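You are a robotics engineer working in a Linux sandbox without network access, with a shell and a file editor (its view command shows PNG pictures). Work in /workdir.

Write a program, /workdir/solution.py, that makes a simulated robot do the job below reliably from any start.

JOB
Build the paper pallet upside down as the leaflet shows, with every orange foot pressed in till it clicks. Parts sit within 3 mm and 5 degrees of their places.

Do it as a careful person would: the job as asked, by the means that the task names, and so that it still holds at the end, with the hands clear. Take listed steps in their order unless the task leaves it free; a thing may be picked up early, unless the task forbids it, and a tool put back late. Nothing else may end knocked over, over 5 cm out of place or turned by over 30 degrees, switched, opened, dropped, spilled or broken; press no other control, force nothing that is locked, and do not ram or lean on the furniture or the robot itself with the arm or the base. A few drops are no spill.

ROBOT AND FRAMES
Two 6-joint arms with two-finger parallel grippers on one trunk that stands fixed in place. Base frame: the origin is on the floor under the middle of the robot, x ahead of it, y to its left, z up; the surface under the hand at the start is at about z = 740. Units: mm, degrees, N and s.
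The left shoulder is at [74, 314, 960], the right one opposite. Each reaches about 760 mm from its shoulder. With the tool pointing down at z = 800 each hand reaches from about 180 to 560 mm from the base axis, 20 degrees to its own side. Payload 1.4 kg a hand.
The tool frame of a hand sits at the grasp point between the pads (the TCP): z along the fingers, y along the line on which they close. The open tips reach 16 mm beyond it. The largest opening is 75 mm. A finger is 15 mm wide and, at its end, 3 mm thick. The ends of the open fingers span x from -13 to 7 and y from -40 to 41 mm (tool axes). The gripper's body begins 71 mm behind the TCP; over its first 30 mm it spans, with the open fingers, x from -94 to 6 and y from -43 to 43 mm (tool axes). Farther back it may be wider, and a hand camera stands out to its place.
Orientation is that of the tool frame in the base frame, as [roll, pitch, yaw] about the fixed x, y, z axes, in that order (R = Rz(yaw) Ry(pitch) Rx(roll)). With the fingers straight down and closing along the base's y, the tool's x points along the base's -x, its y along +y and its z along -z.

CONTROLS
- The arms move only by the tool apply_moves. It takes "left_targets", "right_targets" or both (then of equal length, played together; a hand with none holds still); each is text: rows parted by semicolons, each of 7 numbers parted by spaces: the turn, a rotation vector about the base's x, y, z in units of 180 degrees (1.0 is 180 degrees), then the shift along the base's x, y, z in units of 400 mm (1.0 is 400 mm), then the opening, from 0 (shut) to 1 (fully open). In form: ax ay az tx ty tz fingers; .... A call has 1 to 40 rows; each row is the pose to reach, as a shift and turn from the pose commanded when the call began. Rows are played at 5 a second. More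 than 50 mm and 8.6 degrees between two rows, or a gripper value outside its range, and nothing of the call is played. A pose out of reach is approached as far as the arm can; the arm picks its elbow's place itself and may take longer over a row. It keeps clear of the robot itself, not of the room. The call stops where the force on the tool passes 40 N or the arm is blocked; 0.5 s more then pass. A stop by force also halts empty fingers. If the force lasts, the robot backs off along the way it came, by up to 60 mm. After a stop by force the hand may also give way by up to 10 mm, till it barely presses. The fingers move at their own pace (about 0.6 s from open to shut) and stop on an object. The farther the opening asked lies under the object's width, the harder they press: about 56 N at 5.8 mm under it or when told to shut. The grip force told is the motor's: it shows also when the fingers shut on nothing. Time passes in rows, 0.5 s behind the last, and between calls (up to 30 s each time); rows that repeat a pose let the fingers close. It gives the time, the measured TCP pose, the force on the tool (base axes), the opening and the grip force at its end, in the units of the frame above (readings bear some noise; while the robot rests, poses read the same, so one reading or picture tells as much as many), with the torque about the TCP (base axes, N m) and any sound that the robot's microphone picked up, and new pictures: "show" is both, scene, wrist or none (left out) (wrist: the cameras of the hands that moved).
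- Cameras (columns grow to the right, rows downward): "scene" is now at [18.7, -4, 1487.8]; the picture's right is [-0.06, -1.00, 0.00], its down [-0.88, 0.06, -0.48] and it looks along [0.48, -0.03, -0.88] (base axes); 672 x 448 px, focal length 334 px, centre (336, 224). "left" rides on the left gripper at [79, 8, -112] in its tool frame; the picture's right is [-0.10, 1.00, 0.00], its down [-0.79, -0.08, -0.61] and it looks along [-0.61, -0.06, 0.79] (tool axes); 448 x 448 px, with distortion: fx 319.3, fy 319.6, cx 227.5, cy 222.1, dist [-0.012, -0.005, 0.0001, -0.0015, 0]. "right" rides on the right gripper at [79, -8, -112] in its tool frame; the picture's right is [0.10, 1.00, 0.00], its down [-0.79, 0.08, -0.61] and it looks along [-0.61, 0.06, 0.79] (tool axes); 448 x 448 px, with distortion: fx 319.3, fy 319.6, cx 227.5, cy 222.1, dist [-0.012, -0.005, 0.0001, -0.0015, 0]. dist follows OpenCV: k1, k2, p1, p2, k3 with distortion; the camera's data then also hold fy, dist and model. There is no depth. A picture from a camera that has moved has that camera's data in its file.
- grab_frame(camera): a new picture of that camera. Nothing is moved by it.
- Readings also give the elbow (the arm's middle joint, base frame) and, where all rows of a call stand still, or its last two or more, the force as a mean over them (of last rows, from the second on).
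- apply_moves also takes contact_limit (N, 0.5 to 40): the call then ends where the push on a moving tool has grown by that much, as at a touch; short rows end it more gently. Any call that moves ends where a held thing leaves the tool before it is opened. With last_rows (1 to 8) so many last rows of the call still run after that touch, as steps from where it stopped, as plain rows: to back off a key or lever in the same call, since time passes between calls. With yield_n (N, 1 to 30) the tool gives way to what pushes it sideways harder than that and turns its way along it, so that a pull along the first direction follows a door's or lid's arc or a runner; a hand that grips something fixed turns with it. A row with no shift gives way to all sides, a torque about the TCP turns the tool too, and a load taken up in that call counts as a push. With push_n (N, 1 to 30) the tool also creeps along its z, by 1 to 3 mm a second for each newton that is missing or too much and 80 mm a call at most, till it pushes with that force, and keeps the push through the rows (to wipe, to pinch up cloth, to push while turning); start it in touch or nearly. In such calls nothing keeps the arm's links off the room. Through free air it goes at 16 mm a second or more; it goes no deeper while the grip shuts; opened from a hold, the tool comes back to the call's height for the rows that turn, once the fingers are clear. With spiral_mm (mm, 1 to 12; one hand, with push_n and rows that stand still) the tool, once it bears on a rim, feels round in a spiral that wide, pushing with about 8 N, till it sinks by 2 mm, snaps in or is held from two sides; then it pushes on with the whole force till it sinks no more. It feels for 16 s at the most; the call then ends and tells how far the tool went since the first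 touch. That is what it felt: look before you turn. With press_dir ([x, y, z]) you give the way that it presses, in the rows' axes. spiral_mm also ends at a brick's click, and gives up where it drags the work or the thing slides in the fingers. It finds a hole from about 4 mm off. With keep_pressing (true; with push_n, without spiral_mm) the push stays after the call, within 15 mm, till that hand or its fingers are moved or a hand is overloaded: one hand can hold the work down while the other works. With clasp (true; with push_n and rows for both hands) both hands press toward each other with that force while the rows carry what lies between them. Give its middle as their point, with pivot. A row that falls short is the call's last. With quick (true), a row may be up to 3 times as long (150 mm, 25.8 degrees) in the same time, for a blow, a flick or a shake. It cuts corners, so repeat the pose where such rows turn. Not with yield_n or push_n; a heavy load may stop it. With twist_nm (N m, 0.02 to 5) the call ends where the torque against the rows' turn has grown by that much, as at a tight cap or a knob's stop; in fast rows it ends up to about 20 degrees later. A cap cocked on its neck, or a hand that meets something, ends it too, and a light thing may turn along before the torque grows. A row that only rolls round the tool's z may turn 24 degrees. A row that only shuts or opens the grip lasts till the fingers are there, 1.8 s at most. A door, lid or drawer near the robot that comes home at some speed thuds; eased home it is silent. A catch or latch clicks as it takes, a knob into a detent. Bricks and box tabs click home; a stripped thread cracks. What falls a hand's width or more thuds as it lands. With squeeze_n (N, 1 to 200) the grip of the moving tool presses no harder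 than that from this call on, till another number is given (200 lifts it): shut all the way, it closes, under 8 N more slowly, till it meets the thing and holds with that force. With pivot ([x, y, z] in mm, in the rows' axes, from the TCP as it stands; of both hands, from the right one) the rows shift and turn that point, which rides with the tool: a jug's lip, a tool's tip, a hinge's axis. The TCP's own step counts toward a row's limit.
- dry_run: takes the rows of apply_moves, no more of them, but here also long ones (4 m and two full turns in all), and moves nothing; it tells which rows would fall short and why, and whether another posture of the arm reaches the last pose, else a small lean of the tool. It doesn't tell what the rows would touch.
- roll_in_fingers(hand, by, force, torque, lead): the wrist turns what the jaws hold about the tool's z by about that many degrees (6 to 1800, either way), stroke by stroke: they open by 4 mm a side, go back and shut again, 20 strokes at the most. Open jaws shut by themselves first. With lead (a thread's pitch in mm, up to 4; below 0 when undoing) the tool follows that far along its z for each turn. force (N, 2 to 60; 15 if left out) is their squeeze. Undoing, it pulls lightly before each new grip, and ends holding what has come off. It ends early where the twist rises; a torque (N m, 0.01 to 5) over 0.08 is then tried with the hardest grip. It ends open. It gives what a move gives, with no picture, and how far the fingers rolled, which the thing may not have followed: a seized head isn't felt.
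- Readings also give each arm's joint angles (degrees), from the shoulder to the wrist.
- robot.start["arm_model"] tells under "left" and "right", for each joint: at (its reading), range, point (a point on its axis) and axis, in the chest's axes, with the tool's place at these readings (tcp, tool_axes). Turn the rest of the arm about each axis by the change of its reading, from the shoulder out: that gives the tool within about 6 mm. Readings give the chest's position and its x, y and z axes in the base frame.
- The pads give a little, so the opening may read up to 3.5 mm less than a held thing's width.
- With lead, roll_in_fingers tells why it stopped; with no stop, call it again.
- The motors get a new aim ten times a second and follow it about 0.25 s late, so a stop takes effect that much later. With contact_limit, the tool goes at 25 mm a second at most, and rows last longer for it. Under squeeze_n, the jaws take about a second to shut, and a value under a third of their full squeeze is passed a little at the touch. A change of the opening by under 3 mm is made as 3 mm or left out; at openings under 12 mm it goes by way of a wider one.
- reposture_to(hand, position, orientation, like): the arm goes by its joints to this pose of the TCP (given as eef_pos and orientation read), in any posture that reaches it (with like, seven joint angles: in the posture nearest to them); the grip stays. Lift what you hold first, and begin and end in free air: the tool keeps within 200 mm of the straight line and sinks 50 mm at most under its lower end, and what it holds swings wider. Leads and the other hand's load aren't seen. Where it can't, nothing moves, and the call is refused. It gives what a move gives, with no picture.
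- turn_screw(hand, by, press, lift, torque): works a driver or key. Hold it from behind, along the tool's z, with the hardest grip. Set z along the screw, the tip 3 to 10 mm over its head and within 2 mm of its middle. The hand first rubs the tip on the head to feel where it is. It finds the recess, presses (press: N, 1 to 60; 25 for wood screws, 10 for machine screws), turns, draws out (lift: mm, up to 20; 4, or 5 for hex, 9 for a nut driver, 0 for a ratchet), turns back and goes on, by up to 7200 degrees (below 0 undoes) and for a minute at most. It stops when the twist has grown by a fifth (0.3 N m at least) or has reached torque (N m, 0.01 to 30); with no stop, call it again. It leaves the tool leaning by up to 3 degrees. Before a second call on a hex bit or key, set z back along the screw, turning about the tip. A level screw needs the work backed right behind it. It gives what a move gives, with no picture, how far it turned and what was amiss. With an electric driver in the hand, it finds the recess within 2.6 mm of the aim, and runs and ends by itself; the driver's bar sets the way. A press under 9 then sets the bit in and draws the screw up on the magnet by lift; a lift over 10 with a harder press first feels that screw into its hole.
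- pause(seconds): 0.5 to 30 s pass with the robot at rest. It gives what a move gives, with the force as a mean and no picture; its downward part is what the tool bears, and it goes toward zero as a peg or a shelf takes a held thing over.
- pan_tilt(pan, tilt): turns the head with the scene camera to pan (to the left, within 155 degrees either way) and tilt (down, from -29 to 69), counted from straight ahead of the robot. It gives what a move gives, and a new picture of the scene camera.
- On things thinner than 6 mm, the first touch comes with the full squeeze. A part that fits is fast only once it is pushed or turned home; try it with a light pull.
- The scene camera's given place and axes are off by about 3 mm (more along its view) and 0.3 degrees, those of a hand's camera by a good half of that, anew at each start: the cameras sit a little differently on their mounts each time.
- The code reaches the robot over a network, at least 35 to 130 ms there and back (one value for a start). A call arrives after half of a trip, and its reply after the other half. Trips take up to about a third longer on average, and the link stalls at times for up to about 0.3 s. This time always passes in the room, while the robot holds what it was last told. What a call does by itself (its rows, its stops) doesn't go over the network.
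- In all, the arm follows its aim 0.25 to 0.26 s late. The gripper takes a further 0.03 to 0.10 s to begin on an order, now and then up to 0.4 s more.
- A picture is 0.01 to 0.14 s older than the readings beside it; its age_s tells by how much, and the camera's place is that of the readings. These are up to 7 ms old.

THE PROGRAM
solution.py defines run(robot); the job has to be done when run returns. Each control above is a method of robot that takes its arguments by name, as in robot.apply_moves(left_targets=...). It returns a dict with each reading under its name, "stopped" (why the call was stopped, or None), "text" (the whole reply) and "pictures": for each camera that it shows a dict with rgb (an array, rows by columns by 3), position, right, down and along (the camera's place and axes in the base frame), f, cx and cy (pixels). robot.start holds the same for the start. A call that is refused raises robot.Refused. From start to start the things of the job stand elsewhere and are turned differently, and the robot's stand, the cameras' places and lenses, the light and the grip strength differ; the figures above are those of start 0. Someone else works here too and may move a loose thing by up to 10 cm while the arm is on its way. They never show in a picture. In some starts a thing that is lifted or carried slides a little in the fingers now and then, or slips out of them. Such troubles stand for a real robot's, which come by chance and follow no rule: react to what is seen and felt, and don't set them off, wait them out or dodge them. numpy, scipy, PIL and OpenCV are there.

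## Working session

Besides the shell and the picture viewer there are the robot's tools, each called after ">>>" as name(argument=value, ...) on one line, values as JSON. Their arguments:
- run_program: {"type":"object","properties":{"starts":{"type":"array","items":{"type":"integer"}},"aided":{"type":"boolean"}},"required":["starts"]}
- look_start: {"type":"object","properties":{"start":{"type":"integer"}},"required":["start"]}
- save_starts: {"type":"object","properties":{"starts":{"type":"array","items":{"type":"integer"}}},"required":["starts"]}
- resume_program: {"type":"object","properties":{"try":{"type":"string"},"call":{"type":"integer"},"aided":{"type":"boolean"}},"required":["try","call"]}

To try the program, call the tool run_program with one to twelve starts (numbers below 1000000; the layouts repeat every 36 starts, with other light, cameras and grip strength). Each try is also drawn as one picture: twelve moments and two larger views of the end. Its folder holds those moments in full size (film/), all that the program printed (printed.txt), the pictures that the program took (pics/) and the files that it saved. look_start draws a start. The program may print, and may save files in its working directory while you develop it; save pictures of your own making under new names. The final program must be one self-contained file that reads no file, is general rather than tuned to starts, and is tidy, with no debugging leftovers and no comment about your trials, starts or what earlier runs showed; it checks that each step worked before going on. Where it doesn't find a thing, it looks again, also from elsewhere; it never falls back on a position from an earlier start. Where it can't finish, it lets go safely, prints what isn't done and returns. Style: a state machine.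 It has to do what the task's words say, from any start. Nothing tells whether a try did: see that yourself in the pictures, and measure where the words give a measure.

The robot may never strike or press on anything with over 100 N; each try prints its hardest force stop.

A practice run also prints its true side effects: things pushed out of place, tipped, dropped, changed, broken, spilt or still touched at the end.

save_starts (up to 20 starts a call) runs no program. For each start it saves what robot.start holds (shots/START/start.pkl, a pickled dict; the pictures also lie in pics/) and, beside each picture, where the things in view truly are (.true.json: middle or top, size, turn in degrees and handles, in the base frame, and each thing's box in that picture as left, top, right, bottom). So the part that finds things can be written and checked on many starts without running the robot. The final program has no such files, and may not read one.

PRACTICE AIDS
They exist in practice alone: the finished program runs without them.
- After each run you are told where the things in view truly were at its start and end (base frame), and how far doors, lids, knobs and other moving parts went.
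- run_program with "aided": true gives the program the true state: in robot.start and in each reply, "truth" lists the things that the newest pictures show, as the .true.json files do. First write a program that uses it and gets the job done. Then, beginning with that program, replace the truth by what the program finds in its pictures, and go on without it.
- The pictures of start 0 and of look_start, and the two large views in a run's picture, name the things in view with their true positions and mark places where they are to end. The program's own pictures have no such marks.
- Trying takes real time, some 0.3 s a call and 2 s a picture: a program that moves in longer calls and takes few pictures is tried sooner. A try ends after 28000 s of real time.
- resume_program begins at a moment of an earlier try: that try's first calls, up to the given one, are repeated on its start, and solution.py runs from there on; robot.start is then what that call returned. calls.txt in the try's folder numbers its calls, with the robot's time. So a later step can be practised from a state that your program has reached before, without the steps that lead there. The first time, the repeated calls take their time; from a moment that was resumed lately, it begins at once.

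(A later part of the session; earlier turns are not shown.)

```bash
cd /workdir && sed -n 430,950p solution.py
```

```text
DECK_HALF, RUNNER_HALF = np.array([200.0, 150, 10]), np.array([150.0, 29, 8])
DECK_TOP = TABLE + 2 * DECK_HALF[2]
COLUMNS, HOLE_OUT = (-160.0, 0.0, 160.0), 110.0
HOLES = [(x, y) for x in COLUMNS for y in (-HOLE_OUT, HOLE_OUT)]
RECESS_DEPTH, RECESS_RADIUS, DISC_RADIUS = 10.0, 23.3, 16.3
RUNNER_HOLE, CHAMFER, RUNNER_BORE_DEPTH = 18.2, 1.2, 6.0

# For each kind, the ways it can rest: the tilt of its axis and the height of its middle.
RESTS = {"deck": [(0, DECK_HALF[2])], "runner": [(0, RUNNER_HALF[2])], "core": [(0, CORE_HALF), (90, CORE_RADIUS)],
         "foot": [(0, FOOT_HALF), (84.1, 21.0), (180, FOOT_HALF)]}

SOLIDS = {
    "deck": [(DECK_HALF, 0.0, False)],
    "runner": [(RUNNER_HALF, 0.0, False)],
    "core": [(np.array([CORE_RADIUS, CORE_RADIUS, CORE_HALF]), 0.0, True)],
    "foot": [(np.array([SHAFT_RADIUS, SHAFT_RADIUS, 35.0]), -6.0, True),
             (np.array([FLANGE_RADIUS, FLANGE_RADIUS, 6.0]), 35.0, True)],
}

# Kinds of edge, by what tells their inner side from their outer side, and the pixels by which blur shifts each.
WARM, BRIGHT, DISC, ORANGE, GLOSS, PALE, TUBE, BORE = EDGE_KINDS = range(8)
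BLEED = np.array([0.2, -0.2, 0.0, 0.0, 0.1, 0.3, 0.0, -0.2])


def circle(centre, radius, count, kind, inward=False):
    angle = (np.arange(count) + 0.5) * 2 * np.pi / count
    out = np.c_[np.cos(angle), np.sin(angle), np.zeros(count)]
    return np.c_[centre + radius * out, np.cross(UP, out), -out if inward else out, np.full(count, kind)]


def segment(start, end, outward, spacing, kind):
    start, end = np.asarray(start, float), np.asarray(end, float)
    count = max(2, int(np.linalg.norm(end - start) / spacing))
    along = (np.arange(count)[:, None] + 0.5) / count
    return np.c_[start + (end - start) * along, np.tile(np.r_[unit(end - start), unit(outward), kind], (count, 1))]


def rays_hit(solids, eye, points, grow=0.0, beyond=np.inf):
    """Which rays from the eye meet the solids, no farther than so much beyond their point."""
    way = points - eye
    reach = 1 + beyond / np.linalg.norm(way, axis=1)
    way = np.where(np.abs(way) < 1e-6, 1e-6, way)
    hit = np.zeros(len(points), bool)
    for half, height, is_round in solids:
        origin = eye - [0, 0, height]
        a, b = (-half - grow - origin) / way, (half + grow - origin) / way
        near, far = np.minimum(a, b).max(axis=1), np.maximum(a, b).min(axis=1)
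        if is_round:
            square = (way[:, :2] ** 2).sum(axis=1)
            middle = -(way[:, :2] @ origin[:2]) / square
            room = middle ** 2 - (origin[:2] @ origin[:2] - (half[0] + grow) ** 2) / square
            span = np.sqrt(np.maximum(room, 0))
            near, far = np.maximum(near, middle - span), np.minimum(far, middle + span)
        hit |= (near < far) & (far > 0) & (near < reach)
    return hit


class Part:
    """A thing on the table: its kind, its pose and the solids that it fills."""

    def __init__(self, kind, at, solids=None):
        self.kind, self.at = kind, at
        self.solids = solids or SOLIDS[kind]
        self.failures, self.seen_from, self.margin = 0, None, 0.0

    @property
    def place(self):
        return self.at[:3, 3]

    @property
    def axis(self):
        return self.at[:3, 2]

    def distance(self, points):
        """Signed distance of points from the part's surface."""
        local = (points - self.place) @ self.at[:3, :3]
        best = np.inf
        for half, height, is_round in self.solids:
            gap = np.abs(local - [0, 0, height]) - half
            if is_round:
                gap = np.stack([np.hypot(local[..., 0], local[..., 1]) - half[0], gap[..., 2]], axis=-1)
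            best = np.minimum(best, np.linalg.norm(np.maximum(gap, 0), axis=-1) + np.minimum(gap.max(axis=-1), 0))
        return best

    def hulls(self):
        """For each solid, points whose convex hull it is."""
        out = []
        for half, height, is_round in self.solids:
            ring = circle(0, 1, 16, 0)[:, :2] if is_round else np.array([[1, 1], [1, -1], [-1, 1], [-1, -1]])
            points = np.array([(x, y, z) for x, y in ring for z in (-1, 1)]) * half + height * UP
            out.append(carry(self.at, points))
        return out

    def gap_to(self, other):
        """The least distance of either's corners from the other's surface."""
        return min(first.distance(hull).min()
                   for first, second in ((self, other), (other, self)) for hull in second.hulls())

    @property
    def bottom(self):
        return min(hull[:, 2].min() for hull in self.hulls())

    def at_rest(self, floor):
        """The pose in which the part comes to rest when it is let go on a level surface."""
        lean = angle_between(self.axis, UP)
        lean = min(lean, 180 - lean) if self.kind == "core" else lean
        tilt, height = min(RESTS[self.kind], key=lambda rest: abs(rest[0] - lean))
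        way = self.axis if 0 < tilt < 180 else self.at[:3, 0]
        return pose(np.r_[self.place[:2], floor + height], rot_z(heading(way)) @ rot_y(tilt))

    def propped(self):
        """The poses, higher or with one end higher, that look much alike from where the part was first seen."""
        if self.seen_from is None:
            return []
        half = self.at[:3, 0] * RUNNER_HALF[0] if self.kind == "runner" else self.axis * FOOT_HALF
        ends = [[end + (self.seen_from - end) * up / (self.seen_from - end)[2] for up in range(-20, 61, 20)]
                for end in (self.place - half, self.place + half)]
        return [pose((a + b) / 2, swing(half, b - a) @ self.at[:3, :3]) for a in ends[0] for b in ends[1]
                if abs(np.linalg.norm(b - a) / np.linalg.norm(2 * half) - 1) < 0.15]

    def bounds(self):
        """The lowest and the highest corner of a box round the part."""
        half = np.max([half + abs(height) * UP for half, height, _ in self.solids], axis=0)
        reach = np.abs(self.at[:3, :3]) @ half
        return self.place - reach, self.place + reach

    def hides(self, eye, points, grow, beyond):
        back = inverse(self.at)
        return rays_hit(self.solids, carry(back, eye), carry(back, points), grow, beyond)

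    def edges(self, eye):
        """Points, directions, outward normals and kinds of the edges seen from the eye."""
        local_eye = carry(inverse(self.at), eye)
        rows = getattr(self, "_%s_edges" % self.kind)(local_eye)
        turn = self.at[:3, :3].T
        points, along = carry(self.at, rows[:, :3]), rows[:, 3:6] @ turn
        normal = unit(np.cross(points - eye, along))
        normal *= np.where((normal * (rows[:, 6:9] @ turn)).sum(axis=1) < 0, -1, 1)[:, None]
        return points, along, normal, rows[:, 9].astype(int)

    @staticmethod
    def _board_edges(half, eye, spacing, free_kind):
        rows = []
        for out in np.array([[1.0, 0, 0], [-1, 0, 0], [0, 1, 0], [0, -1, 0]]):
            middle, run = (out + UP) * half, np.cross(UP, out) * (half - 3)
            wall_seen = (eye - middle) @ out > 0.1 * abs(eye[2])
            rows.append(segment(middle - run, middle + run, out, spacing, BRIGHT if wall_seen else free_kind))
        return rows

    def _deck_edges(self, eye):
        rows = self._board_edges(DECK_HALF, eye, 10, WARM)
        for hole in [np.array([x, y, DECK_HALF[2]]) for x, y in HOLES]:
            disc = circle(hole - RECESS_DEPTH * UP, DISC_RADIUS, 24, DISC, inward=True)
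            at_mouth = disc[:, :3] + (eye - disc[:, :3]) * RECESS_DEPTH / (eye[2] - disc[0, 2])
            rows.append(disc[np.linalg.norm(at_mouth - hole, axis=1) < RECESS_RADIUS - 1.5])
            if np.linalg.norm(eye - hole) < 260:
                rows.append(circle(hole, RECESS_RADIUS, 24, BRIGHT, inward=True))
        return np.vstack(rows)

    def _runner_edges(self, eye):
        rows = self._board_edges(RUNNER_HALF, eye, 6, PALE)
        for x in (-HOLE_OUT, HOLE_OUT):
            mouth = np.array([x, 0, RUNNER_HALF[2] - CHAMFER / 2])
            rows.append(circle(mouth, RUNNER_HOLE + CHAMFER / 2, 24, PALE, inward=True))
        return np.vstack(rows)

    def _outline(self, eye, rims, tubes, kind):
        """The outline of a round part with these rims (height, radius) and walls (from, to, radius)."""
        rows = [circle(height * UP, radius, 32, kind) for height, radius in rims]
        away = max(np.hypot(eye[0], eye[1]), 1e-6)
        for low, high, radius in tubes:
            if away > radius + 1:
                for sense in (-1, 1):
                    out = rot_z(heading(eye) + sense * math.degrees(math.acos(radius / away)))[:, 0]
                    rows.append(segment(radius * out + low * UP, radius * out + high * UP, out, 4, kind))
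        rows = np.vstack(rows)
        normal = unit(np.cross(rows[:, :3] - eye, rows[:, 3:6]))
        normal *= np.sign((normal * (rows[:, :3] - np.clip(rows[:, 2:3], -25, 35) * UP)).sum(axis=1))[:, None]
        rows[:, 6:9] = normal
        return rows[~rays_hit(self.solids, eye, rows[:, :3] + 1.4 * normal)]

    def _core_edges(self, eye):
        rows = [self._outline(eye, [(-CORE_HALF, CORE_RADIUS), (CORE_HALF, CORE_RADIUS)],
                              [(-CORE_HALF, CORE_HALF, CORE_RADIUS)], TUBE)]
        if abs(eye[2]) - CORE_HALF > 0.3 * np.hypot(eye[0], eye[1]):
            rows.append(circle(np.sign(eye[2]) * (CORE_HALF - 0.7) * UP, CORE_BORE, 28, BORE, inward=True))
        return np.vstack(rows)

    def _foot_edges(self, eye):
        rims = [(-FOOT_HALF, SHAFT_RADIUS - 1.5), (FLANGE_UNDER, FLANGE_RADIUS), (FOOT_HALF - 1, FLANGE_RADIUS - 0.3)]
        tubes = [(-FOOT_HALF + 4, FLANGE_UNDER, SHAFT_RADIUS), (FLANGE_UNDER, FOOT_HALF - 1, FLANGE_RADIUS)]
        rows = self._outline(eye, rims, tubes, ORANGE)
        if eye[2] > FOOT_HALF:
            rows[rows[:, 2] == FOOT_HALF - 1, 9] = GLOSS
        return rows


# ---------------------------------------------------------------- pictures

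CLIPPING = (230, 244)
SUNLIT = np.log([210, 232])  # From this red on, the top of a foot may be bleached by glare.


def paint(plane, pixels, value):
    """Fills the convex hull of these pixels."""
    cv2.fillConvexPoly(plane, cv2.convexHull(np.round(pixels * 8).astype(np.int32)), value, shift=3)


class View:
    """A picture with its camera's lens and pose, and its colours made independent of brightness."""

    def __init__(self, picture):
        axes = np.array([picture["right"], picture["down"], picture["along"]], float).T
        self.camera = pose(picture["position"], Rotation.from_matrix(axes).as_matrix())
        self.focus = float(picture["f"])
        self.lens = np.array([[self.focus, 0, picture["cx"]],
                              [0, picture.get("fy", self.focus), picture["cy"]],
                              [0, 0, 1]])
        self.bend = np.array(picture.get("dist", np.zeros(5)), float)
        raw = cv2.GaussianBlur(np.asarray(picture["rgb"], np.float32), (0, 0), 0.6)
        self.rgb, self.burnt = self._balanced(self._unclipped(raw)), raw[..., 1] > CLIPPING[0]
        self.free = np.zeros(self.rgb.shape[:2], np.uint8)
        self.free[2:-2, 2:-2] = 1
        log = np.log(self.rgb + 6)
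        self.warmth = log[..., 0] - log[..., 2]
        self.redness = log[..., 0] - log[..., 1]
        self.light = log[..., 1]
        self.sunlit = ramp(log[..., 0], *SUNLIT) * ramp(self.warmth, 0.1, 0.25)

    @staticmethod
    def _unclipped(rgb):
        """Guesses the red and the green of sunlit card and plastic, where they are too bright for the camera."""
        red, green, blue = rgb.transpose(2, 0, 1)
        clipped = ramp(red, *CLIPPING) * ramp(red - blue, -5, 1)
        green = green + clipped * ramp(green, *CLIPPING) * np.maximum(1.4 * blue - green, 0)
        redness = np.interp(np.log((green + 6) / (blue + 6)), [0, 0.35, 0.6, 0.8], [0, 0.19, 0.4, 0.7])
        red = red + clipped * np.maximum(green * np.exp(redness) - red, 0)
        return np.dstack([red, green, blue]).astype(np.float32)

    @staticmethod
    def _balanced(rgb):
        """Takes out the colour cast, as far as the blue table shows it."""
        red, green, blue = np.log(rgb[::3, ::3].reshape(-1, 3).T + 6)
        table = (red - blue < min(np.percentile(red - blue, 3) + 0.3, -0.1)) & (red - green < -0.03) & (green > 3.3)
        if table.sum() < 600:
            return rgb
        warmer = np.clip(-0.37 - np.percentile((red - blue)[table], 25), -0.12, 0.45)
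        redder = np.clip(-0.19 - np.percentile((red - green)[table], 25), -0.06, 0.3)
        return rgb * np.exp([redder, 0, redder - warmer]).astype(np.float32)

    @property
    def eye(self):
        return self.camera[:3, 3]

    def pixels(self, points):
        local = (points - self.eye) @ self.camera[:3, :3]
        depth = np.maximum(local[..., 2], 1)
        x, y = np.clip(local[..., 0] / depth, -2, 2), np.clip(local[..., 1] / depth, -2, 2)
        k1, k2, p1, p2, k3 = self.bend
        r = x * x + y * y
        scale = 1 + r * (k1 + r * (k2 + r * k3))
        bent = np.stack([x * scale + 2 * p1 * x * y + p2 * (r + 2 * x * x),
                         y * scale + 2 * p2 * x * y + p1 * (r + 2 * y * y)], axis=-1)
        return bent * np.diag(self.lens)[:2] + self.lens[:2, 2]

    def rays(self, pixels):
        flat = cv2.undistortPoints(np.asarray(pixels, float).reshape(-1, 1, 2), self.lens, self.bend)[:, 0]
        return unit(np.c_[flat, np.ones(len(flat))]) @ self.camera[:3, :3].T

    def on_level(self, pixels, height):
        rays = self.rays(pixels)
        return self.eye + rays * ((height - self.eye[2]) / np.minimum(rays[:, 2], -0.05))[:, None]

    @staticmethod
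    def sample(plane, pixels, mode=cv2.INTER_LINEAR):
        grid = np.ascontiguousarray(pixels if pixels.ndim == 3 else pixels[None], np.float32)
        values = cv2.remap(plane, grid, None, mode)
        return values if pixels.ndim == 3 else values[0]

    def sees(self, pixels):
        return self.sample(self.free, pixels, cv2.INTER_NEAREST) > 0

    def shape_of(self, hulls):
        """The mask of the pixels that these convex hulls cover."""
        mask = np.zeros_like(self.free)
        for hull in hulls:
            paint(mask, self.pixels(hull), 1)
        return mask

    def covered_by(self, part):
        """The mask of the pixels that a part covers; one can see through a runner's holes."""
        mask = self.shape_of(part.hulls())
        for x in (-HOLE_OUT, HOLE_OUT) if part.kind == "runner" else ():
            top, bottom = (self.shape_of([carry(part.at, circle(np.array([x, 0, z]), RUNNER_HOLE, 24, 0)[:, :3])])
                           for z in (RUNNER_HALF[2], RUNNER_BORE_DEPTH - RUNNER_HALF[2]))
            mask[(top & bottom) > 0] = 0
        return mask

    def edge_offsets(self, points, normals, kinds, reach):
        """Seeks each edge across its run. Gives which were found, and how far outward they lie, in pixels."""
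        at = self.pixels(points)
        out = unit(self.pixels(points + 0.1 * normals) - at)
        steps = np.arange(-reach - 2.5, reach + 2.6, 0.5)
        line = at[:, None] + out[:, None] * steps[:, None]
        beside = np.c_[-out[:, 1], out[:, 0]][:, None]
        profile = sum(self.sample(self.rgb, line + k * beside) for k in (-1, 0, 1)) / 3
        free = self.sees(line)
        inner = (profile[:, :-10] + profile[:, 1:-9] + profile[:, 2:-8] + profile[:, 3:-7]) / 4
        outer = (profile[:, 7:-3] + profile[:, 8:-2] + profile[:, 9:-1] + profile[:, 10:]) / 4
        score = edge_scores(np.log(inner + 6), np.log(outer + 6), kinds) * (free[:, :-10] & free[:, 10:])
        best = (score * (1 - 0.4 * (steps[5:-5] / reach) ** 2)).argmax(axis=1)
        each = np.arange(len(points))
        slope = ((profile[:, :-2] - profile[:, 2:]) * (inner - outer)[each, best][:, None]).sum(axis=2)
        near = best[:, None] + 4 + np.arange(-3, 4)
        weight = np.maximum(slope[each[:, None], near], 0) ** 2 + 1e-9
        contrast = np.log((inner[each, best].sum(axis=1) + 18) / (outer[each, best].sum(axis=1) + 18))
        offset = (weight * steps[1:-1][near]).sum(axis=1) / weight.sum(axis=1) - BLEED[kinds] - 0.25 * contrast
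        found = self.rays(at + out * offset[:, None])
        return score[each, best] > 0.12, self.focus * (found * normals).sum(axis=1)


def ramp(value, low, high):
    return np.clip((value - low) / (high - low), 0, 1)


def edge_scores(inner, outer, kinds):
    """How well the step between two log colours suits each kind of edge."""
    step = inner - outer
    warmer, redder, brighter = step[..., 0] - step[..., 2], step[..., 0] - step[..., 1], step[..., 1]
    warmth, redness = inner[..., 0] - inner[..., 2], inner[..., 0] - inner[..., 1]
    card = ramp(warmth, 0.1, 0.3) * ramp(redness, 0.62, 0.5)
    orange, pink = ramp(redness, 0.35, 0.5) * 1.5 * redder, 1.5 * redness - 0.5 * warmth
    bleached = ramp(pink, -0.02, 0.06) * ramp(warmth, 0.1, 0.25)
    glare = np.maximum(3.75 * redder - 1.25 * warmer, 0.5 * brighter) * bleached
    sunlit = (np.abs(brighter) + redder) * ramp(inner[..., 0], *SUNLIT) * ramp(inner[..., 1], 5.7, 5.58) * card
    choices = {
        WARM: card * (0.8 * warmer + 0.3 * step[..., 0]),
        BRIGHT: card * brighter,
        DISC: card * warmer,
        ORANGE: orange,
        GLOSS: np.max([orange, glare, sunlit], axis=0),
        PALE: card * (0.8 * brighter + 0.25 * step[..., 0]),
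        TUBE: card * np.maximum(warmer, 0.6 * np.abs(brighter) + np.maximum(redder, -2.2 * redder)),
        BORE: card * brighter * ramp(warmth - warmer, 0.0, 0.15),
    }
    return np.choose(kinds[:, None], [choices[kind] for kind in EDGE_KINDS])


class Freedom:
    """A way in which parts may lie off their assumed poses: twists about a centre, scaled to one sigma."""

    def __init__(self, parts, centre, twists):
        self.parts, self.centre, self.twists = parts, np.array(centre, float), np.array(twists, float).reshape(-1, 6).T

    @classmethod
    def level(cls, parts, shift, turn, lift=0.0, tilt=0.0):
        spread = np.diag([shift, shift, lift, tilt, tilt, turn])
        return cls(parts, parts[0].place, spread[np.diag(spread) > 0])

    def motion(self, amounts):
        return nudged(pose(self.centre), self.twists @ amounts) @ pose(-self.centre)

    def velocities(self, points):
        turns = np.radians(self.twists[3:].T)
        return self.twists[:3].T + np.cross(turns, (points - self.centre)[:, None])


class Fit:
    """Fits the edges of parts to a picture. A freedom whose parts are None belongs to the camera."""

    EDGE_NOISE = 0.8

    def __init__(self, view, parts, freedoms, screens=()):
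        self.view, self.parts, self.freedoms, self.screens = view, parts, freedoms, list(screens)
        self.first_camera = view.camera.copy()
        self.first_poses = [part.at.copy() for part in parts]
        ends = np.cumsum([0] + [f.twists.shape[1] for f in freedoms])
        self.spans = [slice(a, b) for a, b in zip(ends, ends[1:])]
        self.amounts = np.zeros(ends[-1])
        self.doubt = np.eye(ends[-1])
        self.shown, self.matched, self.hits = np.zeros(len(parts)), np.zeros(len(parts)), 0

    def apply(self, amounts):
        self.amounts = amounts
        self.view.camera = self.first_camera
        for part, at in zip(self.parts, self.first_poses):
            part.at = at
        for freedom, span in list(zip(self.freedoms, self.spans))[::-1]:
            motion = freedom.motion(amounts[span])
            if freedom.parts is None:
                self.view.camera = motion @ self.view.camera
            for part in freedom.parts or ():
                part.at = motion @ part.at

    def undo(self):
        self.apply(np.zeros(len(self.amounts)))

    def visible_edges(self):
        """Edge points in sight with their normals, kinds, parts' numbers and velocities per freedom."""
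        eye, found = self.view.eye, []
        for number, part in enumerate(self.parts):
            points, _, normals, kinds = part.edges(eye)
            keep = self.view.sees(self.view.pixels(points)) if len(points) else np.zeros(0, bool)
            if not keep.any():
                continue
            points, normals, kinds = points[keep], normals[keep], kinds[keep]
            keep = np.ones(len(points), bool)
            for other in self.parts + self.screens:
                if other is not part:
                    alike = other.kind == part.kind and part.kind != "runner"
                    keep &= ~other.hides(eye, points, -0.5 if other.kind == "deck" else 1.5, np.inf if alike else -2.5)
            speeds = np.zeros((len(points), len(self.amounts), 3))
            for freedom, span in zip(self.freedoms, self.spans):
                if freedom.parts is None:
                    speeds[:, span] = -freedom.velocities(points)
                elif part in freedom.parts:
                    speeds[:, span] = freedom.velocities(points)
            found.append([a[keep] for a in (points, normals, kinds, np.full(len(points), number), speeds)])
        if sum(len(f[0]) for f in found) < 6:
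            return None
        return [np.concatenate(column) for column in zip(*found)]

    def search(self, blur=3.0, rounds=6):
        """Finds the rough match from far off, by the colours on either side of the edges."""
        view, random = self.view, np.random.default_rng(0)
        card, orange = ramp(view.warmth, 0.15, 0.45) * ramp(view.redness, 0.62, 0.5), ramp(view.redness, 0.45, 0.6)
        planes = np.dstack([card, orange, 0.7 * view.light]).astype(np.float32)
        weights = {WARM: (1, 0, 0.2), BRIGHT: (0.3, 0, 0.8), DISC: (1, 0, 0), ORANGE: (0, 1, 0),
                   GLOSS: (0, 1, 0.3), PALE: (0.5, 0, 0.8), TUBE: (1, 0, 0), BORE: (0, 0, 0.8)}
        weights = np.array([weights[kind] for kind in EDGE_KINDS], np.float32)
        best = self.amounts[None] + random.normal(size=(900, len(self.amounts)))
        best[0] = self.amounts
        for round_ in range(rounds):
            edges = self.visible_edges()
            if edges is None:
                return self
            points, normals, kinds, _, speeds = edges
            width = max(1.0, blur * 0.8 ** round_)
            soft = cv2.GaussianBlur(planes, (0, 0), width * 0.7)
            out = unit(view.pixels(points + 0.1 * normals) - view.pixels(points)) * (width + 0.5)
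            at = view.pixels(points + np.tensordot(best - self.amounts, speeds, (1, 1)))
            step = ((view.sample(soft, at - out) - view.sample(soft, at + out)) * weights[kinds]).sum(axis=2)
            score = (np.clip(step, -0.3, 0.7) * (view.sees(at - out) & view.sees(at + out))).sum(axis=1)
            best = best[np.argsort(0.25 * (best ** 2).sum(axis=1) - score)[:16]]
            self.apply(best[0])
            picks = random.integers(0, 16, (3, 250))
            best = np.vstack([best, best[picks[0]] + 0.6 * (best[picks[1]] - best[picks[2]])
                              + random.normal(size=(250, len(self.amounts))) * 0.25 * 0.6 ** round_])
        return self

    def refine(self, reaches=(6, 4, 3, 2, 2)):
        """Robust least squares on the edges found within these numbers of pixels."""
        prior = np.eye(len(self.amounts))
        for reach in reaches:
            edges = self.visible_edges()
            if edges is None:
                self.shown[:], self.matched[:], self.hits, self.doubt = 0, 0, 0, prior
                break
            points, normals, kinds, owners, speeds = edges
            found, offsets = self.view.edge_offsets(points, normals, kinds, reach)
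            scale = self.view.focus / np.linalg.norm(points - self.view.eye, axis=1)
            slopes = (speeds * normals[:, None]).sum(axis=2) * scale[:, None]
            step = np.zeros(len(self.amounts))
            for width in (reach, reach * 0.6, reach * 0.4, max(reach * 0.3, 1.0)):
                weight = found / (1 + ((offsets - slopes @ step) / width) ** 2) ** 2 / self.EDGE_NOISE ** 2
                self.doubt = np.linalg.inv(slopes.T @ (slopes * weight[:, None]) + prior)
                step = self.doubt @ (slopes.T @ (weight * offsets) - self.amounts)
            self.apply(self.amounts + step)
            good = found & (np.abs(offsets - slopes @ step) < 1.0)
            inner, outer = (self.view.pixels(points + side * normals / scale[:, None]) for side in (-2, 3))
            faint = ((kinds == TUBE) & (self.view.sample(self.view.warmth, outer) > 0.15)
                     | (kinds == GLOSS) & (self.view.sample(self.view.sunlit, inner) > 0.5))
            telling = np.where(faint, 0.3, 1)
            self.shown = np.bincount(owners, telling, len(self.parts))
            self.matched, self.hits = np.bincount(owners, telling * good, len(self.parts)), good.sum()
        return self

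    def share(self, part):
        """The share of the part's visible edges that were matched."""
        number = self.parts.index(part)
        return self.matched[number] / max(self.shown[number], 8)

    def count(self, part):
        return self.matched[self.parts.index(part)]

    def contradicts(self, part):
        """Whether much of the part should be in sight, and isn't there."""
        return self.shown[self.parts.index(part)] >= 25 and self.share(part) < 0.35

    def covariance(self, freedom):
        span = self.spans[self.freedoms.index(freedom)]
        return freedom.twists @ self.doubt[span, span] @ freedom.twists.T


def best_fit(view, part, freedoms, screens):
    """Fits one part with ever wider freedoms till it matches, searching for the last; gives the share matched."""
    start, best, hits = part.at, (0.0, part.at), 0
    for freedom in freedoms:
        part.at = start
        fit = Fit(view, [part], [freedom], screens)
        share = (fit.search() if freedom is freedoms[-1] else fit).refine((5, 4, 3, 2, 2)).share(part)
        if share > max(best[0] + 0.07, 0.6 if freedom is freedoms[-1] else 0.45) and fit.hits > 1.13 * hits:
            best, hits = (share, part.at), fit.hits
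        if best[0] > 0.8:
            break
    part.at = best[1]
    return best[0]


# ------------------------------------------------------------------ grasps

DOWN = np.diag([-1.0, 1, -1])
PAD = np.array([-3.0, 0, 1])
FINGER_END = 16.0
ROBOT_BODY = [Part("robot", pose((0, 0, 585)), [(np.array([166.0, 440, 300]), 0.0, False)]),
              Part("robot", pose((0, 0, 1200)), [(np.array([60.0, 60, 400]), 0.0, True)])] + [
              Part("robot", pose(arm_base(side)), [(np.array([55.0, 55, 90]), 0.0, True)]) for side in SIDES]


def finger_rows(width):
    """Slices through a finger, from its tip back: z, least and greatest x, inner and outer y."""
```

```bash
cd /workdir && sed -n 950,1480p solution.py
```

```text
    """Slices through a finger, from its tip back: z, least and greatest x, inner and outer y."""
    z = np.array([14.0, 4, -8, -21, -35, -49, -63])
    back = np.interp(z, [-58, -48, -35, -20, 0, 16], [-95, -80, -59, -39, -16, -6])
    return np.c_[z, back, np.full(7, 6.0), np.full(7, width / 2), width / 2 + 4 + 0.3 * (14 - z)]


def hand_balls(side, width):
    """Balls that fill the hand at an opening: x, y, z and radius in the tool's frame."""
    balls = [(x, y, -84, 18) for x in (-80, -56, -32, -8) for y in (-28, 0, 28)]
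    balls += [(-44, 0, -125, 38), (-44, 0, -190, 68)]
    balls += [(25, 0, -128, 12), (55, 0, -128, 12), (87, 8 * SIDES[side], -123, 20)]
    for z, back, front, inner, outer in finger_rows(width):
        radius = (outer - inner) / 2
        for x in np.linspace(back + radius, front - radius, 2 if z > 0 else 4):
            balls += [(x, sense * (inner + radius), z, radius) for sense in (-1, 1)]
    return np.array(balls)


def part_balls(part):
    if part.kind == "runner":
        return np.array([(x, y, 0, 11) for x in np.linspace(-142, 142, 15) for y in (-20, 0, 20)])
    return np.array([(0, 0, z, 26) for z in ((-24, 0, 28) if part.kind == "foot" else (-16, 16))])


def clearance(tools, balls, obstacles):
    """For each tool pose, the least gap between its balls and the table or the obstacles, up to 30."""
    points = (tools[:, :3, :3] @ balls[:, :3].T + tools[:, :3, 3:]).transpose(0, 2, 1).reshape(-1, 3)
    radii = np.tile(balls[:, 3], len(tools))
    low, high = points.T - radii - 30, points.T + radii + 30
    gaps = np.minimum(points[:, 2] - TABLE - radii, 30)
    for obstacle in obstacles:
        least, most = obstacle.bounds()
        near = np.flatnonzero((low[0] < most[0]) & (high[0] > least[0]) & (low[1] < most[1]) & (high[1] > least[1])
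                              & (low[2] < most[2]))
        gaps[near] = np.minimum(gaps[near], obstacle.distance(points[near]) - radii[near] - obstacle.margin)
    return gaps.reshape(len(tools), -1).min(axis=1)


def first_touch(tools, balls, part):
    """The middle of the ball that first meets the part as the tool goes through these poses."""
    points = np.array([carry(tool, balls[:, :3]) for tool in tools])
    gaps = part.distance(points) - balls[:, 3]
    step = np.maximum(gaps.min(axis=1), 0).argmin()
    return points[step, gaps[step].argmin()]


class Grasp:
    """A way to hold a part: how far along it, how the hand leans against it, and the width held.

    An awkward grasp may also stop short of the part's middle, or close askew to it.
    With no width, it is a touch with the tips of the shut fingers.
    """

    def __init__(self, along, lean, width, cost=0.0, short=0.0, skew=0.0):
        self.along, self.lean, self.width, self.cost, self.short, self.skew = along, lean, width, cost, short, skew
        self.opening = 72 if skew else min(width + 16, 72) if width else 0
        self.point = PAD + short * UP if width else np.array([-6 * np.sign(lean), 0, FINGER_END])

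    def tools(self, part, side):
        """The tool poses that hold the part in this way."""
        turn = rot_y(self.lean) @ DOWN
        if part.kind == "runner":
            tip = FINGER_END * math.cos(math.radians(self.lean)) + 6 * abs(math.sin(math.radians(self.lean)))
            return part.at @ SPINS[[0, len(SPINS) // 2]] @ pose((self.along, 0, tip - 4.5), turn)
        first = UP if abs(part.axis[2]) < 0.8 else part.place - arm_base(side)
        across = unit(np.cross(part.axis, first))
        frame = pose(part.place + part.axis * self.along, np.c_[np.cross(across, part.axis), across, part.axis])
        return frame @ SPINS @ pose(turn=rot_x(self.skew) @ turn) @ pose(-self.point)


def hole_slant(along, lean):
    """How slantwise the hand's camera sees the best hole of a runner held in this way; infinite if it sees none."""
    holes = (np.array([[-HOLE_OUT, 0, 0], [HOLE_OUT, 0, 0]]) - [along, 0, 0]) @ rot_y(lean) @ DOWN
    angles = np.degrees(np.arctan2(79 - holes[:, 0], 115 + holes[:, 2]))
    return np.where((angles > 9) & (angles < 51), np.abs(angles - lean), np.inf).min()


def end_grasp(bite, lean, high, skew):
    """A far foot held end-on, with both fingertips so far past its end; held higher, the hand can lean more."""
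    along = bite + 0.8 * high + 0.3 * abs(skew) + 1 - FOOT_HALF
    return Grasp(along, lean, 34, 36 / bite + (high / 11) ** 2 + (skew / 22) ** 2, 14 + high, skew)


SPINS = np.array([pose(turn=rot_z(angle)) for angle in range(0, 360, 12)])
GRASPS = {
    "core": [Grasp(16, lean, 44, 0.004 * abs(lean)) for lean in range(-64, 65, 8)]
            + [Grasp(21, lean, 44, 0.5 + (short / 11) ** 2, short)
               for lean in (-56, -62, -66, -69) for short in (7, 13, 19)],
    "foot": [Grasp(35, lean, 48, 0.008 * abs(lean)) for lean in range(-84, 85, 6)],
    "runner": [Grasp(along, lean, 58, 0.01 * abs(along) + (hole_slant(along, lean) / 50) ** 2)
               for along in range(-90, 91, 15) for lean in range(-45, 28, 9) if hole_slant(along, lean) < 90],
}
PRESSES = [Grasp(FOOT_HALF, lean, 0) for lean in range(-60, 31, 3)]
HOOKS = {"deck": [grasp for grasp in PRESSES if abs(grasp.lean) < 20],
         "runner": [grasp for grasp in PRESSES[2::2] if grasp.lean < 20]}
STROKE, HOOK = Grasp(0, 0, 0), Grasp(0, 0, 0)
AWKWARD_GRASPS = {
    "core": [Grasp(along, lean, 44, (short / 11) ** 2, short) for along in (-16, 0, 16, 23) for short in (0, 7, 13, 19)
             for lean in range(-132, 133, 6)],
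    "foot": [Grasp(along, sense * lean, width, (short / 9) ** 2 + (skew / 22) ** 2, short, skew)
             for along, width in ((35, 48), (8, 34), (-14, 34), (-30, 34))
             for short in (0, 6, 11) for skew in (0, -18, 18, -34, 34)
             for lean in range(24, 157, 12) for sense in (-1, 1) if short < 11 or width < 48]
            + [end_grasp(bite, lean, high, skew) for bite in (6, 11, 17) for high in (0, 5, 10)
               for lean in range(-147, -128, 3) for skew in range(-24, 25, 8)],
    "runner": [Grasp(along, lean, 58, 0.01 * abs(along))
               for along in range(-125, 126, 25) for lean in range(-60, 61, 15)],
}


def backed_off(tools, share=1.0):
    """Where the hand waits and looks before it goes in to these poses."""
    return shifted(tools, share * (35 * UP - 55 * tools[..., :3, 2]))


def reach_costs(arm, tools, width, obstacles):
    """How awkward it is to go to each pose, back off from it and lift from it; infinite if it can't be done."""
    ways = np.array([tools, backed_off(tools, 0.35), backed_off(tools), raised(tools, 70)])
    beyond = arm.calibration.overreach(ways)
    ways[..., :3, 3] -= beyond
    beyond = np.linalg.norm(beyond, axis=-1)
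    joints = arm.calibration.joints(ways)
    room = np.minimum(joint_room(joints[0]), joint_room(joints[1:]).min(axis=0) + 2)
    costs = np.full(len(tools), np.inf)
    fit = np.flatnonzero((room > 3) & (beyond[0] == 0) & (beyond[1] < 4) & (tools[:, 2, 2] < 0.15))
    if len(fit):
        gaps = clearance(ways[:3, fit].reshape(-1, 4, 4), hand_balls(arm.side, width), obstacles)
        gap = gaps.reshape(3, -1).min(axis=0)
        lean, roll = np.arccos(-tools[fit, 2, 2].clip(-1, 1)), np.abs(tools[fit, 2, 1])
        bend = np.degrees(np.sqrt((arm.calibration.slack(tools[fit]) + 1.8) / 64.5)) - 8
        across_trunk = np.exp((joints[0, fit, 0] - 68) / 3)
        costs[fit] = (np.where(gap > 0.5, 2.5 * np.exp(-gap.clip(0) / 4), np.inf) + 2 * np.exp(-room[fit] / 8)
                      + 2 * np.exp(-bend / 10) + across_trunk + 0.6 * lean ** 2 + 0.5 * roll + roll ** 2)
    for failed in arm.failed_poses:
        costs += np.exp(-(((tools - failed)[:, :3] / [0.4, 0.4, 0.4, 40]) ** 2).sum(axis=(1, 2)))
    return costs


class Stand:
    """A pose in which a part rests, with the cost and the best tool pose for each arm and grasp there."""

    def __init__(self, part, arms, grasps, obstacles, cost=0.0):
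        self.part, self.cost = part, cost
        self.options = [(arm, grasp) for arm in arms for grasp in grasps]
        tools = np.array([grasp.tools(part, arm.side) for arm, grasp in self.options])
        costs = np.empty(tools.shape[:2])
        for arm, opening in {(arm, grasp.opening) for arm, grasp in self.options}:
            these = [(a, grasp.opening) == (arm, opening) for a, grasp in self.options]
            flat = reach_costs(arm, tools[these].reshape(-1, 4, 4), opening, obstacles)
            costs[these] = flat.reshape(-1, tools.shape[1])
        self.costs = costs.min(axis=1) + [grasp.cost / 2 for _, grasp in self.options]
        self.tools = tools[np.arange(len(tools)), costs.argmin(axis=1)]


class Transfer:
    """One arm taking a part at one tool pose and putting it down at another."""

    def __init__(self, part, arm, grasp, take, put, cost, goal=None):
        self.part, self.arm, self.grasp, self.take, self.put = part, arm, grasp, take, put
        self.cost, self.origin, self.goal, self.slot = cost, part.at, goal, None

    @classmethod
    def between(cls, source, target):
        costs = source.costs + target.costs + source.cost + target.cost
        best = int(costs.argmin())
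        arm, grasp = source.options[best]
        return cls(source.part, arm, grasp, source.tools[best], target.tools[best], costs[best], target.part.at)


def cheapest_route(sources, relays, targets):
    """The cheapest chain of up to three transfers from a source to a target: its cost and its first transfer."""
    onward = {target: 0.0 for target in targets}
    for _ in range(2):
        onward.update({relay: min(Transfer.between(relay, stand).cost + rest for stand, rest in onward.items())
                       for relay in relays})
    routes = [(Transfer.between(source, stand), rest) for source in sources for stand, rest in onward.items()]
    routes = [(first.cost + rest, first) for first, rest in routes]
    return min(routes, key=lambda route: route[0], default=(np.inf, None))


# ------------------------------------------------------------------ survey

COUNTS = {"deck": 1, "foot": 6, "runner": 3, "core": 6}
TABLE_HALF = np.array([360, 650, 0])
TAKEN = -0.15  # The evidence of a pixel that a known thing covers.
LEAFLET_LEAN, LEAFLET_WIDTH, LEAFLET_HEIGHT = 23.0, 420.0, 297.0


def resting_poses(kind, place):
    """The ways in which a part can rest on a level surface at this place, each with how unusual it is."""
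    poses = []
    for tilt, height in RESTS[kind]:
        if kind in ("deck", "runner"):
            headings = range(0, 180, 3)
        else:
            headings = range(0, 180 if kind == "core" else 360, 12) if 0 < tilt < 180 else [0]
        odd = {90: 0.1, 180: 0.05}.get(tilt, 0.0)
        poses += [(pose(place + height * UP, rot_z(turn) @ rot_y(tilt)), odd) for turn in headings]
    return poses


def level_grid(middle, half, pitch):
    steps = np.arange(-round(half / pitch), round(half / pitch) + 1) * pitch
    x, y = np.meshgrid(steps, steps)
    return middle + np.dstack([x, y, 0 * x])


def widened(mask, pixels):
    return cv2.dilate(mask, cv2.getStructuringElement(cv2.MORPH_ELLIPSE, (2 * pixels + 1,) * 2))


def table_outline(view):
    """The corners of the table top, where its rectangle covers the most blue; or None."""
    blue, best = ramp(-view.warmth, 0.03, 0.22) * view.free, (0.3, None)
    corners = TABLE_HALF * np.array([[1, 1, 0], [1, -1, 0], [-1, -1, 0], [-1, 1, 0]])
    for yaw in range(-12, 13):
        grid = level_grid(np.zeros(3), 1000, 10)[:, 40:161] @ rot_z(yaw).T + [600, 0, TABLE]
        cover = cv2.blur(view.sample(blue, view.pixels(grid)), (TABLE_HALF[0] // 5 + 1, TABLE_HALF[1] // 5 + 1),
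                         borderType=cv2.BORDER_CONSTANT)
        _, most, _, spot = cv2.minMaxLoc(cover)
        if most > best[0]:
            best = (most, grid[spot[::-1]] + corners @ rot_z(yaw).T)
    return best[1]


def depth_inside(outline, points):
    """How far the points lie inside a convex outline."""
    inward = unit(np.cross(UP, np.roll(outline, 1, axis=0) - outline))
    inward *= np.sign(((outline.mean(axis=0) - outline) * inward).sum(axis=1))[:, None]
    return (points @ inward.T - (outline * inward).sum(axis=1)).min(axis=1)


def shows_floor(view, floor):
    """Whether the grey floor of a hole in the deck is in sight."""
    return view.sample(view.warmth, view.pixels(floor + 5 * unit((floor - view.eye) * [1, 1, 0]))[None])[0] < 0.35


class Survey:
    """Finds the parts in one picture: outlines are matched with the colours, then fitted to the edges."""

    def __init__(self, view, outline):
        self.view = view
        self.card = ramp(view.warmth, -0.05, 0.2)
        orange = (view.redness > 0.53).astype(np.uint8)
        self.orange = ramp(view.redness, 0.2, 0.5) * widened(orange, 2)
        self.bleached = view.sunlit * widened(orange & (view.rgb[..., 0] > 130), 12)
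        rows, columns = np.indices(view.free.shape)[:, ::2, ::2]
        inside = depth_inside(outline, view.on_level(np.c_[columns.ravel(), rows.ravel()], TABLE)) > 0
        self.table = cv2.resize(inside.reshape(rows.shape).astype(np.uint8), view.free.shape[::-1]) & view.free

    def leaflet(self):
        """The leaflet, from the strip of white that stands up from the back of the table; or None."""
        view, pitch, best = self.view, 4, (0.3, None, None)
        white = ramp(view.warmth, -0.15, 0) * np.maximum(ramp(view.warmth, 0.52, 0.38), view.burnt) * self.table
        strip = np.pad(np.ones((int(LEAFLET_WIDTH / pitch), 6), np.float32), ((6, 6), (6, 0)), constant_values=-0.7)
        for yaw in np.arange(-24, 24.1, 1.5):
            grid = level_grid(np.zeros(3), 600, pitch)[:, 150:] @ rot_z(yaw).T + [400, 0, TABLE]
            cover = cv2.matchTemplate(view.sample(white.astype(np.float32), view.pixels(grid)), strip, cv2.TM_CCORR)
            _, most, _, (column, row) = cv2.minMaxLoc(cover / (strip > 0).sum())
            if most > best[0]:
                best = (most, grid[row + len(strip) // 2, column + 6], rot_z(yaw) @ rot_y(LEAFLET_LEAN))
        _, foot, turn = best
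        if foot is None:
            return None
        half = np.array([20, LEAFLET_WIDTH / 2 + 15, LEAFLET_HEIGHT / 2 + 5])
        return Part("leaflet", pose(foot + turn @ [16, 0, LEAFLET_HEIGHT / 2], turn), [(half, 0.0, False)])

    def evidence(self, kind, known):
        """Per pixel: 1 where it looks like an unknown part of this kind, -1 where it can't be one."""
        if kind == "foot":
            bare = self.view.shape_of(hull for part in known for hull in part.hulls()) == 0
            evidence = (2 * np.maximum(self.orange, 0.9 * self.bleached * bare) - 1) * self.table
        else:
            evidence = (2 * self.card * (1 - self.orange) - 1 + self.orange) * self.table
        for part in sorted(known, key=lambda part: part.kind != "deck"):
            covered = widened(self.view.shape_of(part.hulls()), 1) > 0
            if part.kind == "deck" and kind != "foot" and covered.any():
                evidence[covered] = self._against_deck(kind, part, covered)[covered]
            elif part.kind == "leaflet" and kind in ("core", "foot") and covered.any():
                evidence[covered] = (self._against_leaflet(kind, covered) * self.table)[covered]
            elif part.kind == kind or kind != "foot":
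                evidence[covered] = TAKEN
        return evidence.astype(np.float32)

    def _against_deck(self, kind, deck, covered):
        """On the deck, runners show as duller and lighter card, and cores as duller card with a dark bore."""
        view = self.view
        duller = ramp(np.median(view.redness[covered]) - view.redness, 0.02, 0.07)
        lighter = view.light - np.median(view.light[covered])
        looks = duller * (ramp(lighter, 0.0, 0.2) if kind == "runner" else ramp(-lighter, -0.25, -0.1))
        looks = np.maximum(looks, ramp(-lighter, 0.55, 0.85) * (kind == "core"))
        empty = [hole for hole in np.c_[HOLES, np.zeros(6)] if shows_floor(view, carry(deck.at, hole))]
        mouth = circle(RECESS_DEPTH * UP, RECESS_RADIUS + 2, 16, 0)[:, :3]
        mouths = view.shape_of(carry(deck.at, hole + mouth) for hole in empty)
        top = view.shape_of([deck.hulls()[0][1::2]])
        return np.where((mouths > 0) | (cv2.erode(top, np.ones((3, 3))) == 0), -0.1, 1.8 * looks - 0.8)

    def _against_leaflet(self, kind, covered):
        """A foot is a thicker patch of orange than any in the leaflet's print; dark card may be a core or print."""
        if kind == "foot":
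            return 2 * cv2.morphologyEx(self.orange, cv2.MORPH_OPEN, np.ones((7, 7))) - 1
        darker = np.percentile(self.view.light[covered], 75) - self.view.light
        return 0.8 * ramp(darker, 0.3, 0.7) * self.card - 0.56

    def matches(self, kind, evidence, place):
        """Resting parts near this place whose outlines cover the evidence well, each with how well."""
        view, half = self.view, SOLIDS[kind][0][0]
        size = np.linalg.norm(half) + 45
        pitch, level = size / 45, place + half.min() * UP
        patch = view.sample(evidence, view.pixels(level_grid(level, size + 0.8 * np.linalg.norm(half) + 15, pitch)))
        taken, found = (np.abs(patch - TAKEN) < 0.01).astype(np.float32), []
        for at, odd in resting_poses(kind, place):
            shape = np.zeros((91, 91), np.float32)
            for hull in Part(kind, at).hulls():
                cast = view.eye + (hull - view.eye) * ((level[2] - view.eye[2]) / (hull[:, 2:] - view.eye[2]))
                paint(shape, (cast - level)[:, :2] / pitch + 45, 1)
            inner = cv2.matchTemplate(patch, shape, cv2.TM_CCORR)
            around = cv2.matchTemplate(patch, widened(shape, 2) - shape, cv2.TM_CCORR)
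            _, top, _, spot = cv2.minMaxLoc(inner - 0.6 * around)
            shift = (np.array(spot) - (len(inner) - 1) / 2) * pitch
            area = (shape * (1 - 0.6 * taken[spot[1]:spot[1] + 91, spot[0]:spot[0] + 91])).sum()
            found.append((top * (1 - odd), Part(kind, shifted(at, np.r_[shift, 0])), inner[spot[::-1]] / area - odd))
        return [match[1:] for match in sorted(found, key=lambda match: -match[0])[:6 if kind == "foot" else 3]]

    def likeliest(self, kind, evidence, place, known):
        """The part near this place that suits colours and edges best, and how well, up to 1."""
        best = (None, 0.0)
        for part, cover in self.matches(kind, evidence, place):
            if cover > 0.3:
                slack = 10 if kind in ("deck", "runner") else 4
                fit = Fit(self.view, [part], [Freedom.level([part], slack, 5)], known).refine((4, 3, 2))
                best = max(best, (part, 0.6 * fit.share(part) + 0.4 * cover), key=lambda match: match[1])
        return best

    def beneath(self, pixel, known):
        """The point of the table or the deck on which a part that is seen at this pixel rests."""
        low, high = (self.view.on_level([pixel], level + 22)[0] - 22 * UP for level in (TABLE, DECK_TOP))
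        return high if any(part.kind == "deck" and part.distance(high - 5 * UP) < 0 for part in known) else low

    def find(self, kind, known, doubted=()):
        """The likeliest part of this kind besides the known things, or None. At doubted places it has to be plain."""
        view, evidence = self.view, self.evidence(kind, known)
        blobs = (cv2.GaussianBlur(evidence, (0, 0), 1.2) > 0.25).astype(np.uint8)
        blobs = cv2.morphologyEx(blobs, cv2.MORPH_CLOSE, np.ones((5, 5)))
        thickness, best = cv2.distanceTransform(blobs, cv2.DIST_L2, 3), (None, 0.52)
        for _ in range(12):
            _, thickest, _, seed = cv2.minMaxLoc(thickness)
            if thickest < 2 or best[1] > 0.8:
                break
            place = self.beneath(seed, known)
            part, quality = self.likeliest(kind, evidence, place, known)
            middle = self.beneath(view.pixels(part.place), known) if part else place
            if abs(middle[2] - place[2]) > 1:
                part, quality = self.likeliest(kind, evidence, middle, known)
            if part:
                quality -= 0.12 * sum(np.linalg.norm(part.place - spot) < 40 for spot in doubted)
                best = max(best, (part, quality), key=lambda match: match[1])
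            cv2.circle(thickness, seed, int(1.5 * thickest) + 4, 0, -1)
        return best[0]


# ------------------------------------------------------------------ pallet

STEPS = ("core", "runner", "foot")
CORE_SEAT = DECK_HALF[2] - RECESS_DEPTH + CORE_HALF
RUNNER_SEAT = CORE_SEAT + CORE_HALF - RUNNER_BORE_DEPTH + RUNNER_HALF[2]
FOOT_SEAT = RUNNER_SEAT + RUNNER_HALF[2] - FLANGE_UNDER
MARKS = {"core": [(0, 0, -CORE_HALF), (0, 0, CORE_HALF)], "runner": [(-HOLE_OUT, 0, 0), (HOLE_OUT, 0, 0)],
         "foot": [(0, 0, FLANGE_UNDER)]}
PLAY = {"core": 1.3, "runner": 1.0, "foot": 0.0}
MOST_PROUD = {"core": 4.0, "runner": 3.0, "foot": 8.0}
MARGINS = {"core": 0.0, "runner": 4.0, "foot": 0.0}  # A touch on its end tips a seated runner off.
ASKEW = {"core": [(5, 5, 15, SPINS[::4]), (21, 4, 61, SPINS[::2])], "runner": [], "foot": [(34, 48, 81, SPINS)]}
LET_GO = {"core": 0.0, "runner": 0.0, "foot": 38.0}
FIRST_TOUCH = {"core": RECESS_DEPTH, "runner": RUNNER_BORE_DEPTH, "foot": FOOT_HALF + FLANGE_UNDER - LET_GO["foot"]}


class Slot:
    """A place of the finished pallet, the slots that it rests on, and the part that fills it."""

    def __init__(self, kind, deck, on_deck, supports=()):
        self.kind, self.deck, self.on_deck, self.supports = kind, deck, on_deck, supports
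        self.part, self.clicked, self.firm, self.presses = None, False, False, 0
        self.seen_empty, self.best_match, self.alarms = False, 0.0, 0

    @property
    def at(self):
        return self.deck.at @ self.on_deck

    @property
    def release(self):
        """The pose in which the hand lets the part go."""
        return raised(self.at, LET_GO[self.kind])

    @property
    def aim(self):
        """The pose of release, as the parts beneath truly lie."""
        aim, beneath = self.release, [slot.part for slot in self.supports]
        if self.kind == "runner":
            first, second = (core.place for core in beneath)
            aim = pose(np.r_[(first + second)[:2] / 2, aim[2, 3]], rot_z(heading(second - first)))
        elif self.kind == "foot":
            holes = carry(beneath[0].at, MARKS["runner"])
            aim[:2, 3] = min(holes, key=lambda hole: np.linalg.norm(hole - aim[:3, 3]))[:2]
        return aim

    def trial(self, part, failed):
        """The pose to aim the part at, ever farther to alternate sides after so many failed tries."""
        way = rot_z(heading(self.at[:3, 0]) + (180 if self.kind == "runner" else 137) * failed)[:, 0]
        return shifted(nearest_pose(part, self.aim), way * min(1.8 * failed, 1.2 + 0.5 * failed))

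    def heights(self, part):
        """How far the part's marks lie above the pose of release."""
        return carry(part.at, MARKS[self.kind])[:, 2] - carry(nearest_pose(part, self.release), MARKS[self.kind])[:, 2]

    def holds(self, part):
        """Whether the part sits in this slot, as far as pictures can tell."""
        off = carry(part.at, MARKS[self.kind]) - carry(nearest_pose(part, self.at), MARKS[self.kind])
        return np.linalg.norm(off[:, :2], axis=1).max() < 6 and off[:, 2].max() < MOST_PROUD[self.kind]

    def settled(self, part):
        """The part's pose as far as this slot allows it."""
        middle = np.r_[self.aim[:2, 3], self.at[2, 3]]
        off = (part.place - middle) * [1, 1, 0]
        return pose(middle + unit(off) * min(np.linalg.norm(off), PLAY[self.kind]), rot_z(heading(part.at[:, 0])))

    def guesses(self):
        """The poses that a part may have come to here: seated, on the rim, or askew with its end in the hole."""
        poses = [self.at, raised(self.at, {"core": RECESS_DEPTH, "runner": RUNNER_BORE_DEPTH, "foot": 30}[self.kind])]
        for out, up, tilt, ways in ASKEW[self.kind]:
            poses += [nudged(self.at, np.r_[out * way + up * UP, tilt * np.cross(UP, way)]) for way in ways[:, :3, 0]]
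        return poses

    def shows(self, view):
        """What the hole for a core or a foot shows: "hole" if it is plainly empty, "foot", or None."""
        if self.kind == "core":
            return "hole" if shows_floor(view, self.at[:3, 3] - CORE_HALF * UP) else None
        top = raised(self.supports[0].part.at, RUNNER_HALF[2])
        beside = carry(top, [(x, 18, 0) for x in (-70, 0, 70)])
        pixels = view.pixels(np.vstack([np.r_[self.aim[:2, 3], top[2, 3]], beside]))
        light, redness, sunlit = (view.sample(plane, pixels) for plane in (view.light, view.redness, view.sunlit))
        if light[0] < np.median(light[1:]) - 1.05:
            return "hole"
        return "foot" if redness[0] > 0.45 or sunlit[0] > 0.5 else None

    @property
    def out(self):
        """How far the slot lies from the nearer arm."""
        return min(np.linalg.norm((self.at[:3, 3] - arm_base(side))[:2]) for side in SIDES)

    @property
    def ready(self):
        return self.part is None and all(support.part for support in self.supports)

    def fill(self, part):
        if self.part:
            self.part.margin = 0.0
        self.part, self.firm, self.presses, self.best_match = part, False, 0, 0.0
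        if part:
            part.at, part.margin = self.settled(part), MARGINS[self.kind]


def pallet_slots(deck):
    cores = {(x, y): Slot("core", deck, pose((x, y, CORE_SEAT))) for x, y in HOLES}
    runners = {x: Slot("runner", deck, pose((x, 0, RUNNER_SEAT), rot_z(90)), [cores[x, -HOLE_OUT], cores[x, HOLE_OUT]])
               for x in COLUMNS}
    feet = [Slot("foot", deck, pose((x, y, FOOT_SEAT)), [runners[x]]) for x, y in HOLES]
    return [*cores.values(), *runners.values(), *feet]


def nearest_pose(part, at):
    """Of the poses that look just like `at`, the one nearest to the part's own."""
    if part.kind in ("deck", "runner"):
        return at if at[:3, 0] @ part.at[:3, 0] > 0 else at @ pose(turn=rot_z(180))
    reversed_ = part.kind == "core" and part.axis @ at[:3, 2] < 0
    return pose(at[:3, 3], swing(part.axis, -at[:3, 2] if reversed_ else at[:3, 2]) @ part.at[:3, :3])


class World:
    """What is known of the table: its outline, the leaflet, the deck, the parts and the pallet's slots."""

    def __init__(self):
        self.outline = self.leaflet = self.deck = self.deck_found = None
        self.parts, self.slots, self.doubted = [], [], []
        self.scene_error, self.jolted = np.eye(4), False

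    @property
    def things(self):
        return [thing for thing in (self.deck, self.leaflet) if thing] + self.parts

    def seated(self):
        return [slot.part for slot in self.slots if slot.part]

    def loose(self, kind=None):
        return [part for part in self.parts if part not in self.seated() and kind in (None, part.kind)]

    def unpressed(self):
        return [slot for slot in self.slots if slot.kind == "foot" and slot.part and not (slot.clicked and slot.firm)]

    def missing(self, kind):
        return COUNTS[kind] - sum(part.kind == kind for part in self.parts)

    def ground(self, place):
        """The point of the table or the deck beneath this place."""
        on_deck = self.deck.distance(np.r_[place[:2], self.deck.place[2]]) < 0
        return np.r_[place[:2], DECK_TOP if on_deck else TABLE]

    def slot_at(self, part):
        """The slot, ready for its part, at which this part lies; or None."""
        return next((slot for slot in self.slots if slot.kind == part.kind and slot.ready
                     and np.linalg.norm(slot.at[:2, 3] - part.place[:2]) < 28
                     and part.place[2] > slot.at[2, 3] - 8), None)

    def forget(self, part):
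        """Takes a part for missing, and all that rested on it for loose."""
        self.parts.remove(part)
        for slot in self.slots:
            if slot.part is part or not all(support.part for support in slot.supports):
                slot.fill(None)

    def discover(self, view):
        """Finds table, leaflet and deck in a picture of the scene camera, and how that camera sits."""
        self.outline = table_outline(view)
        if self.outline is None:
            return False
        survey = Survey(view, self.outline)
        self.leaflet = survey.leaflet()
        self.deck = survey.find("deck", self.things)
        if self.deck:
            given = view.camera
            mount = Freedom(None, view.eye, np.diag([2.5, 2.5, 4, 0.25, 0.25, 0.25]))
```

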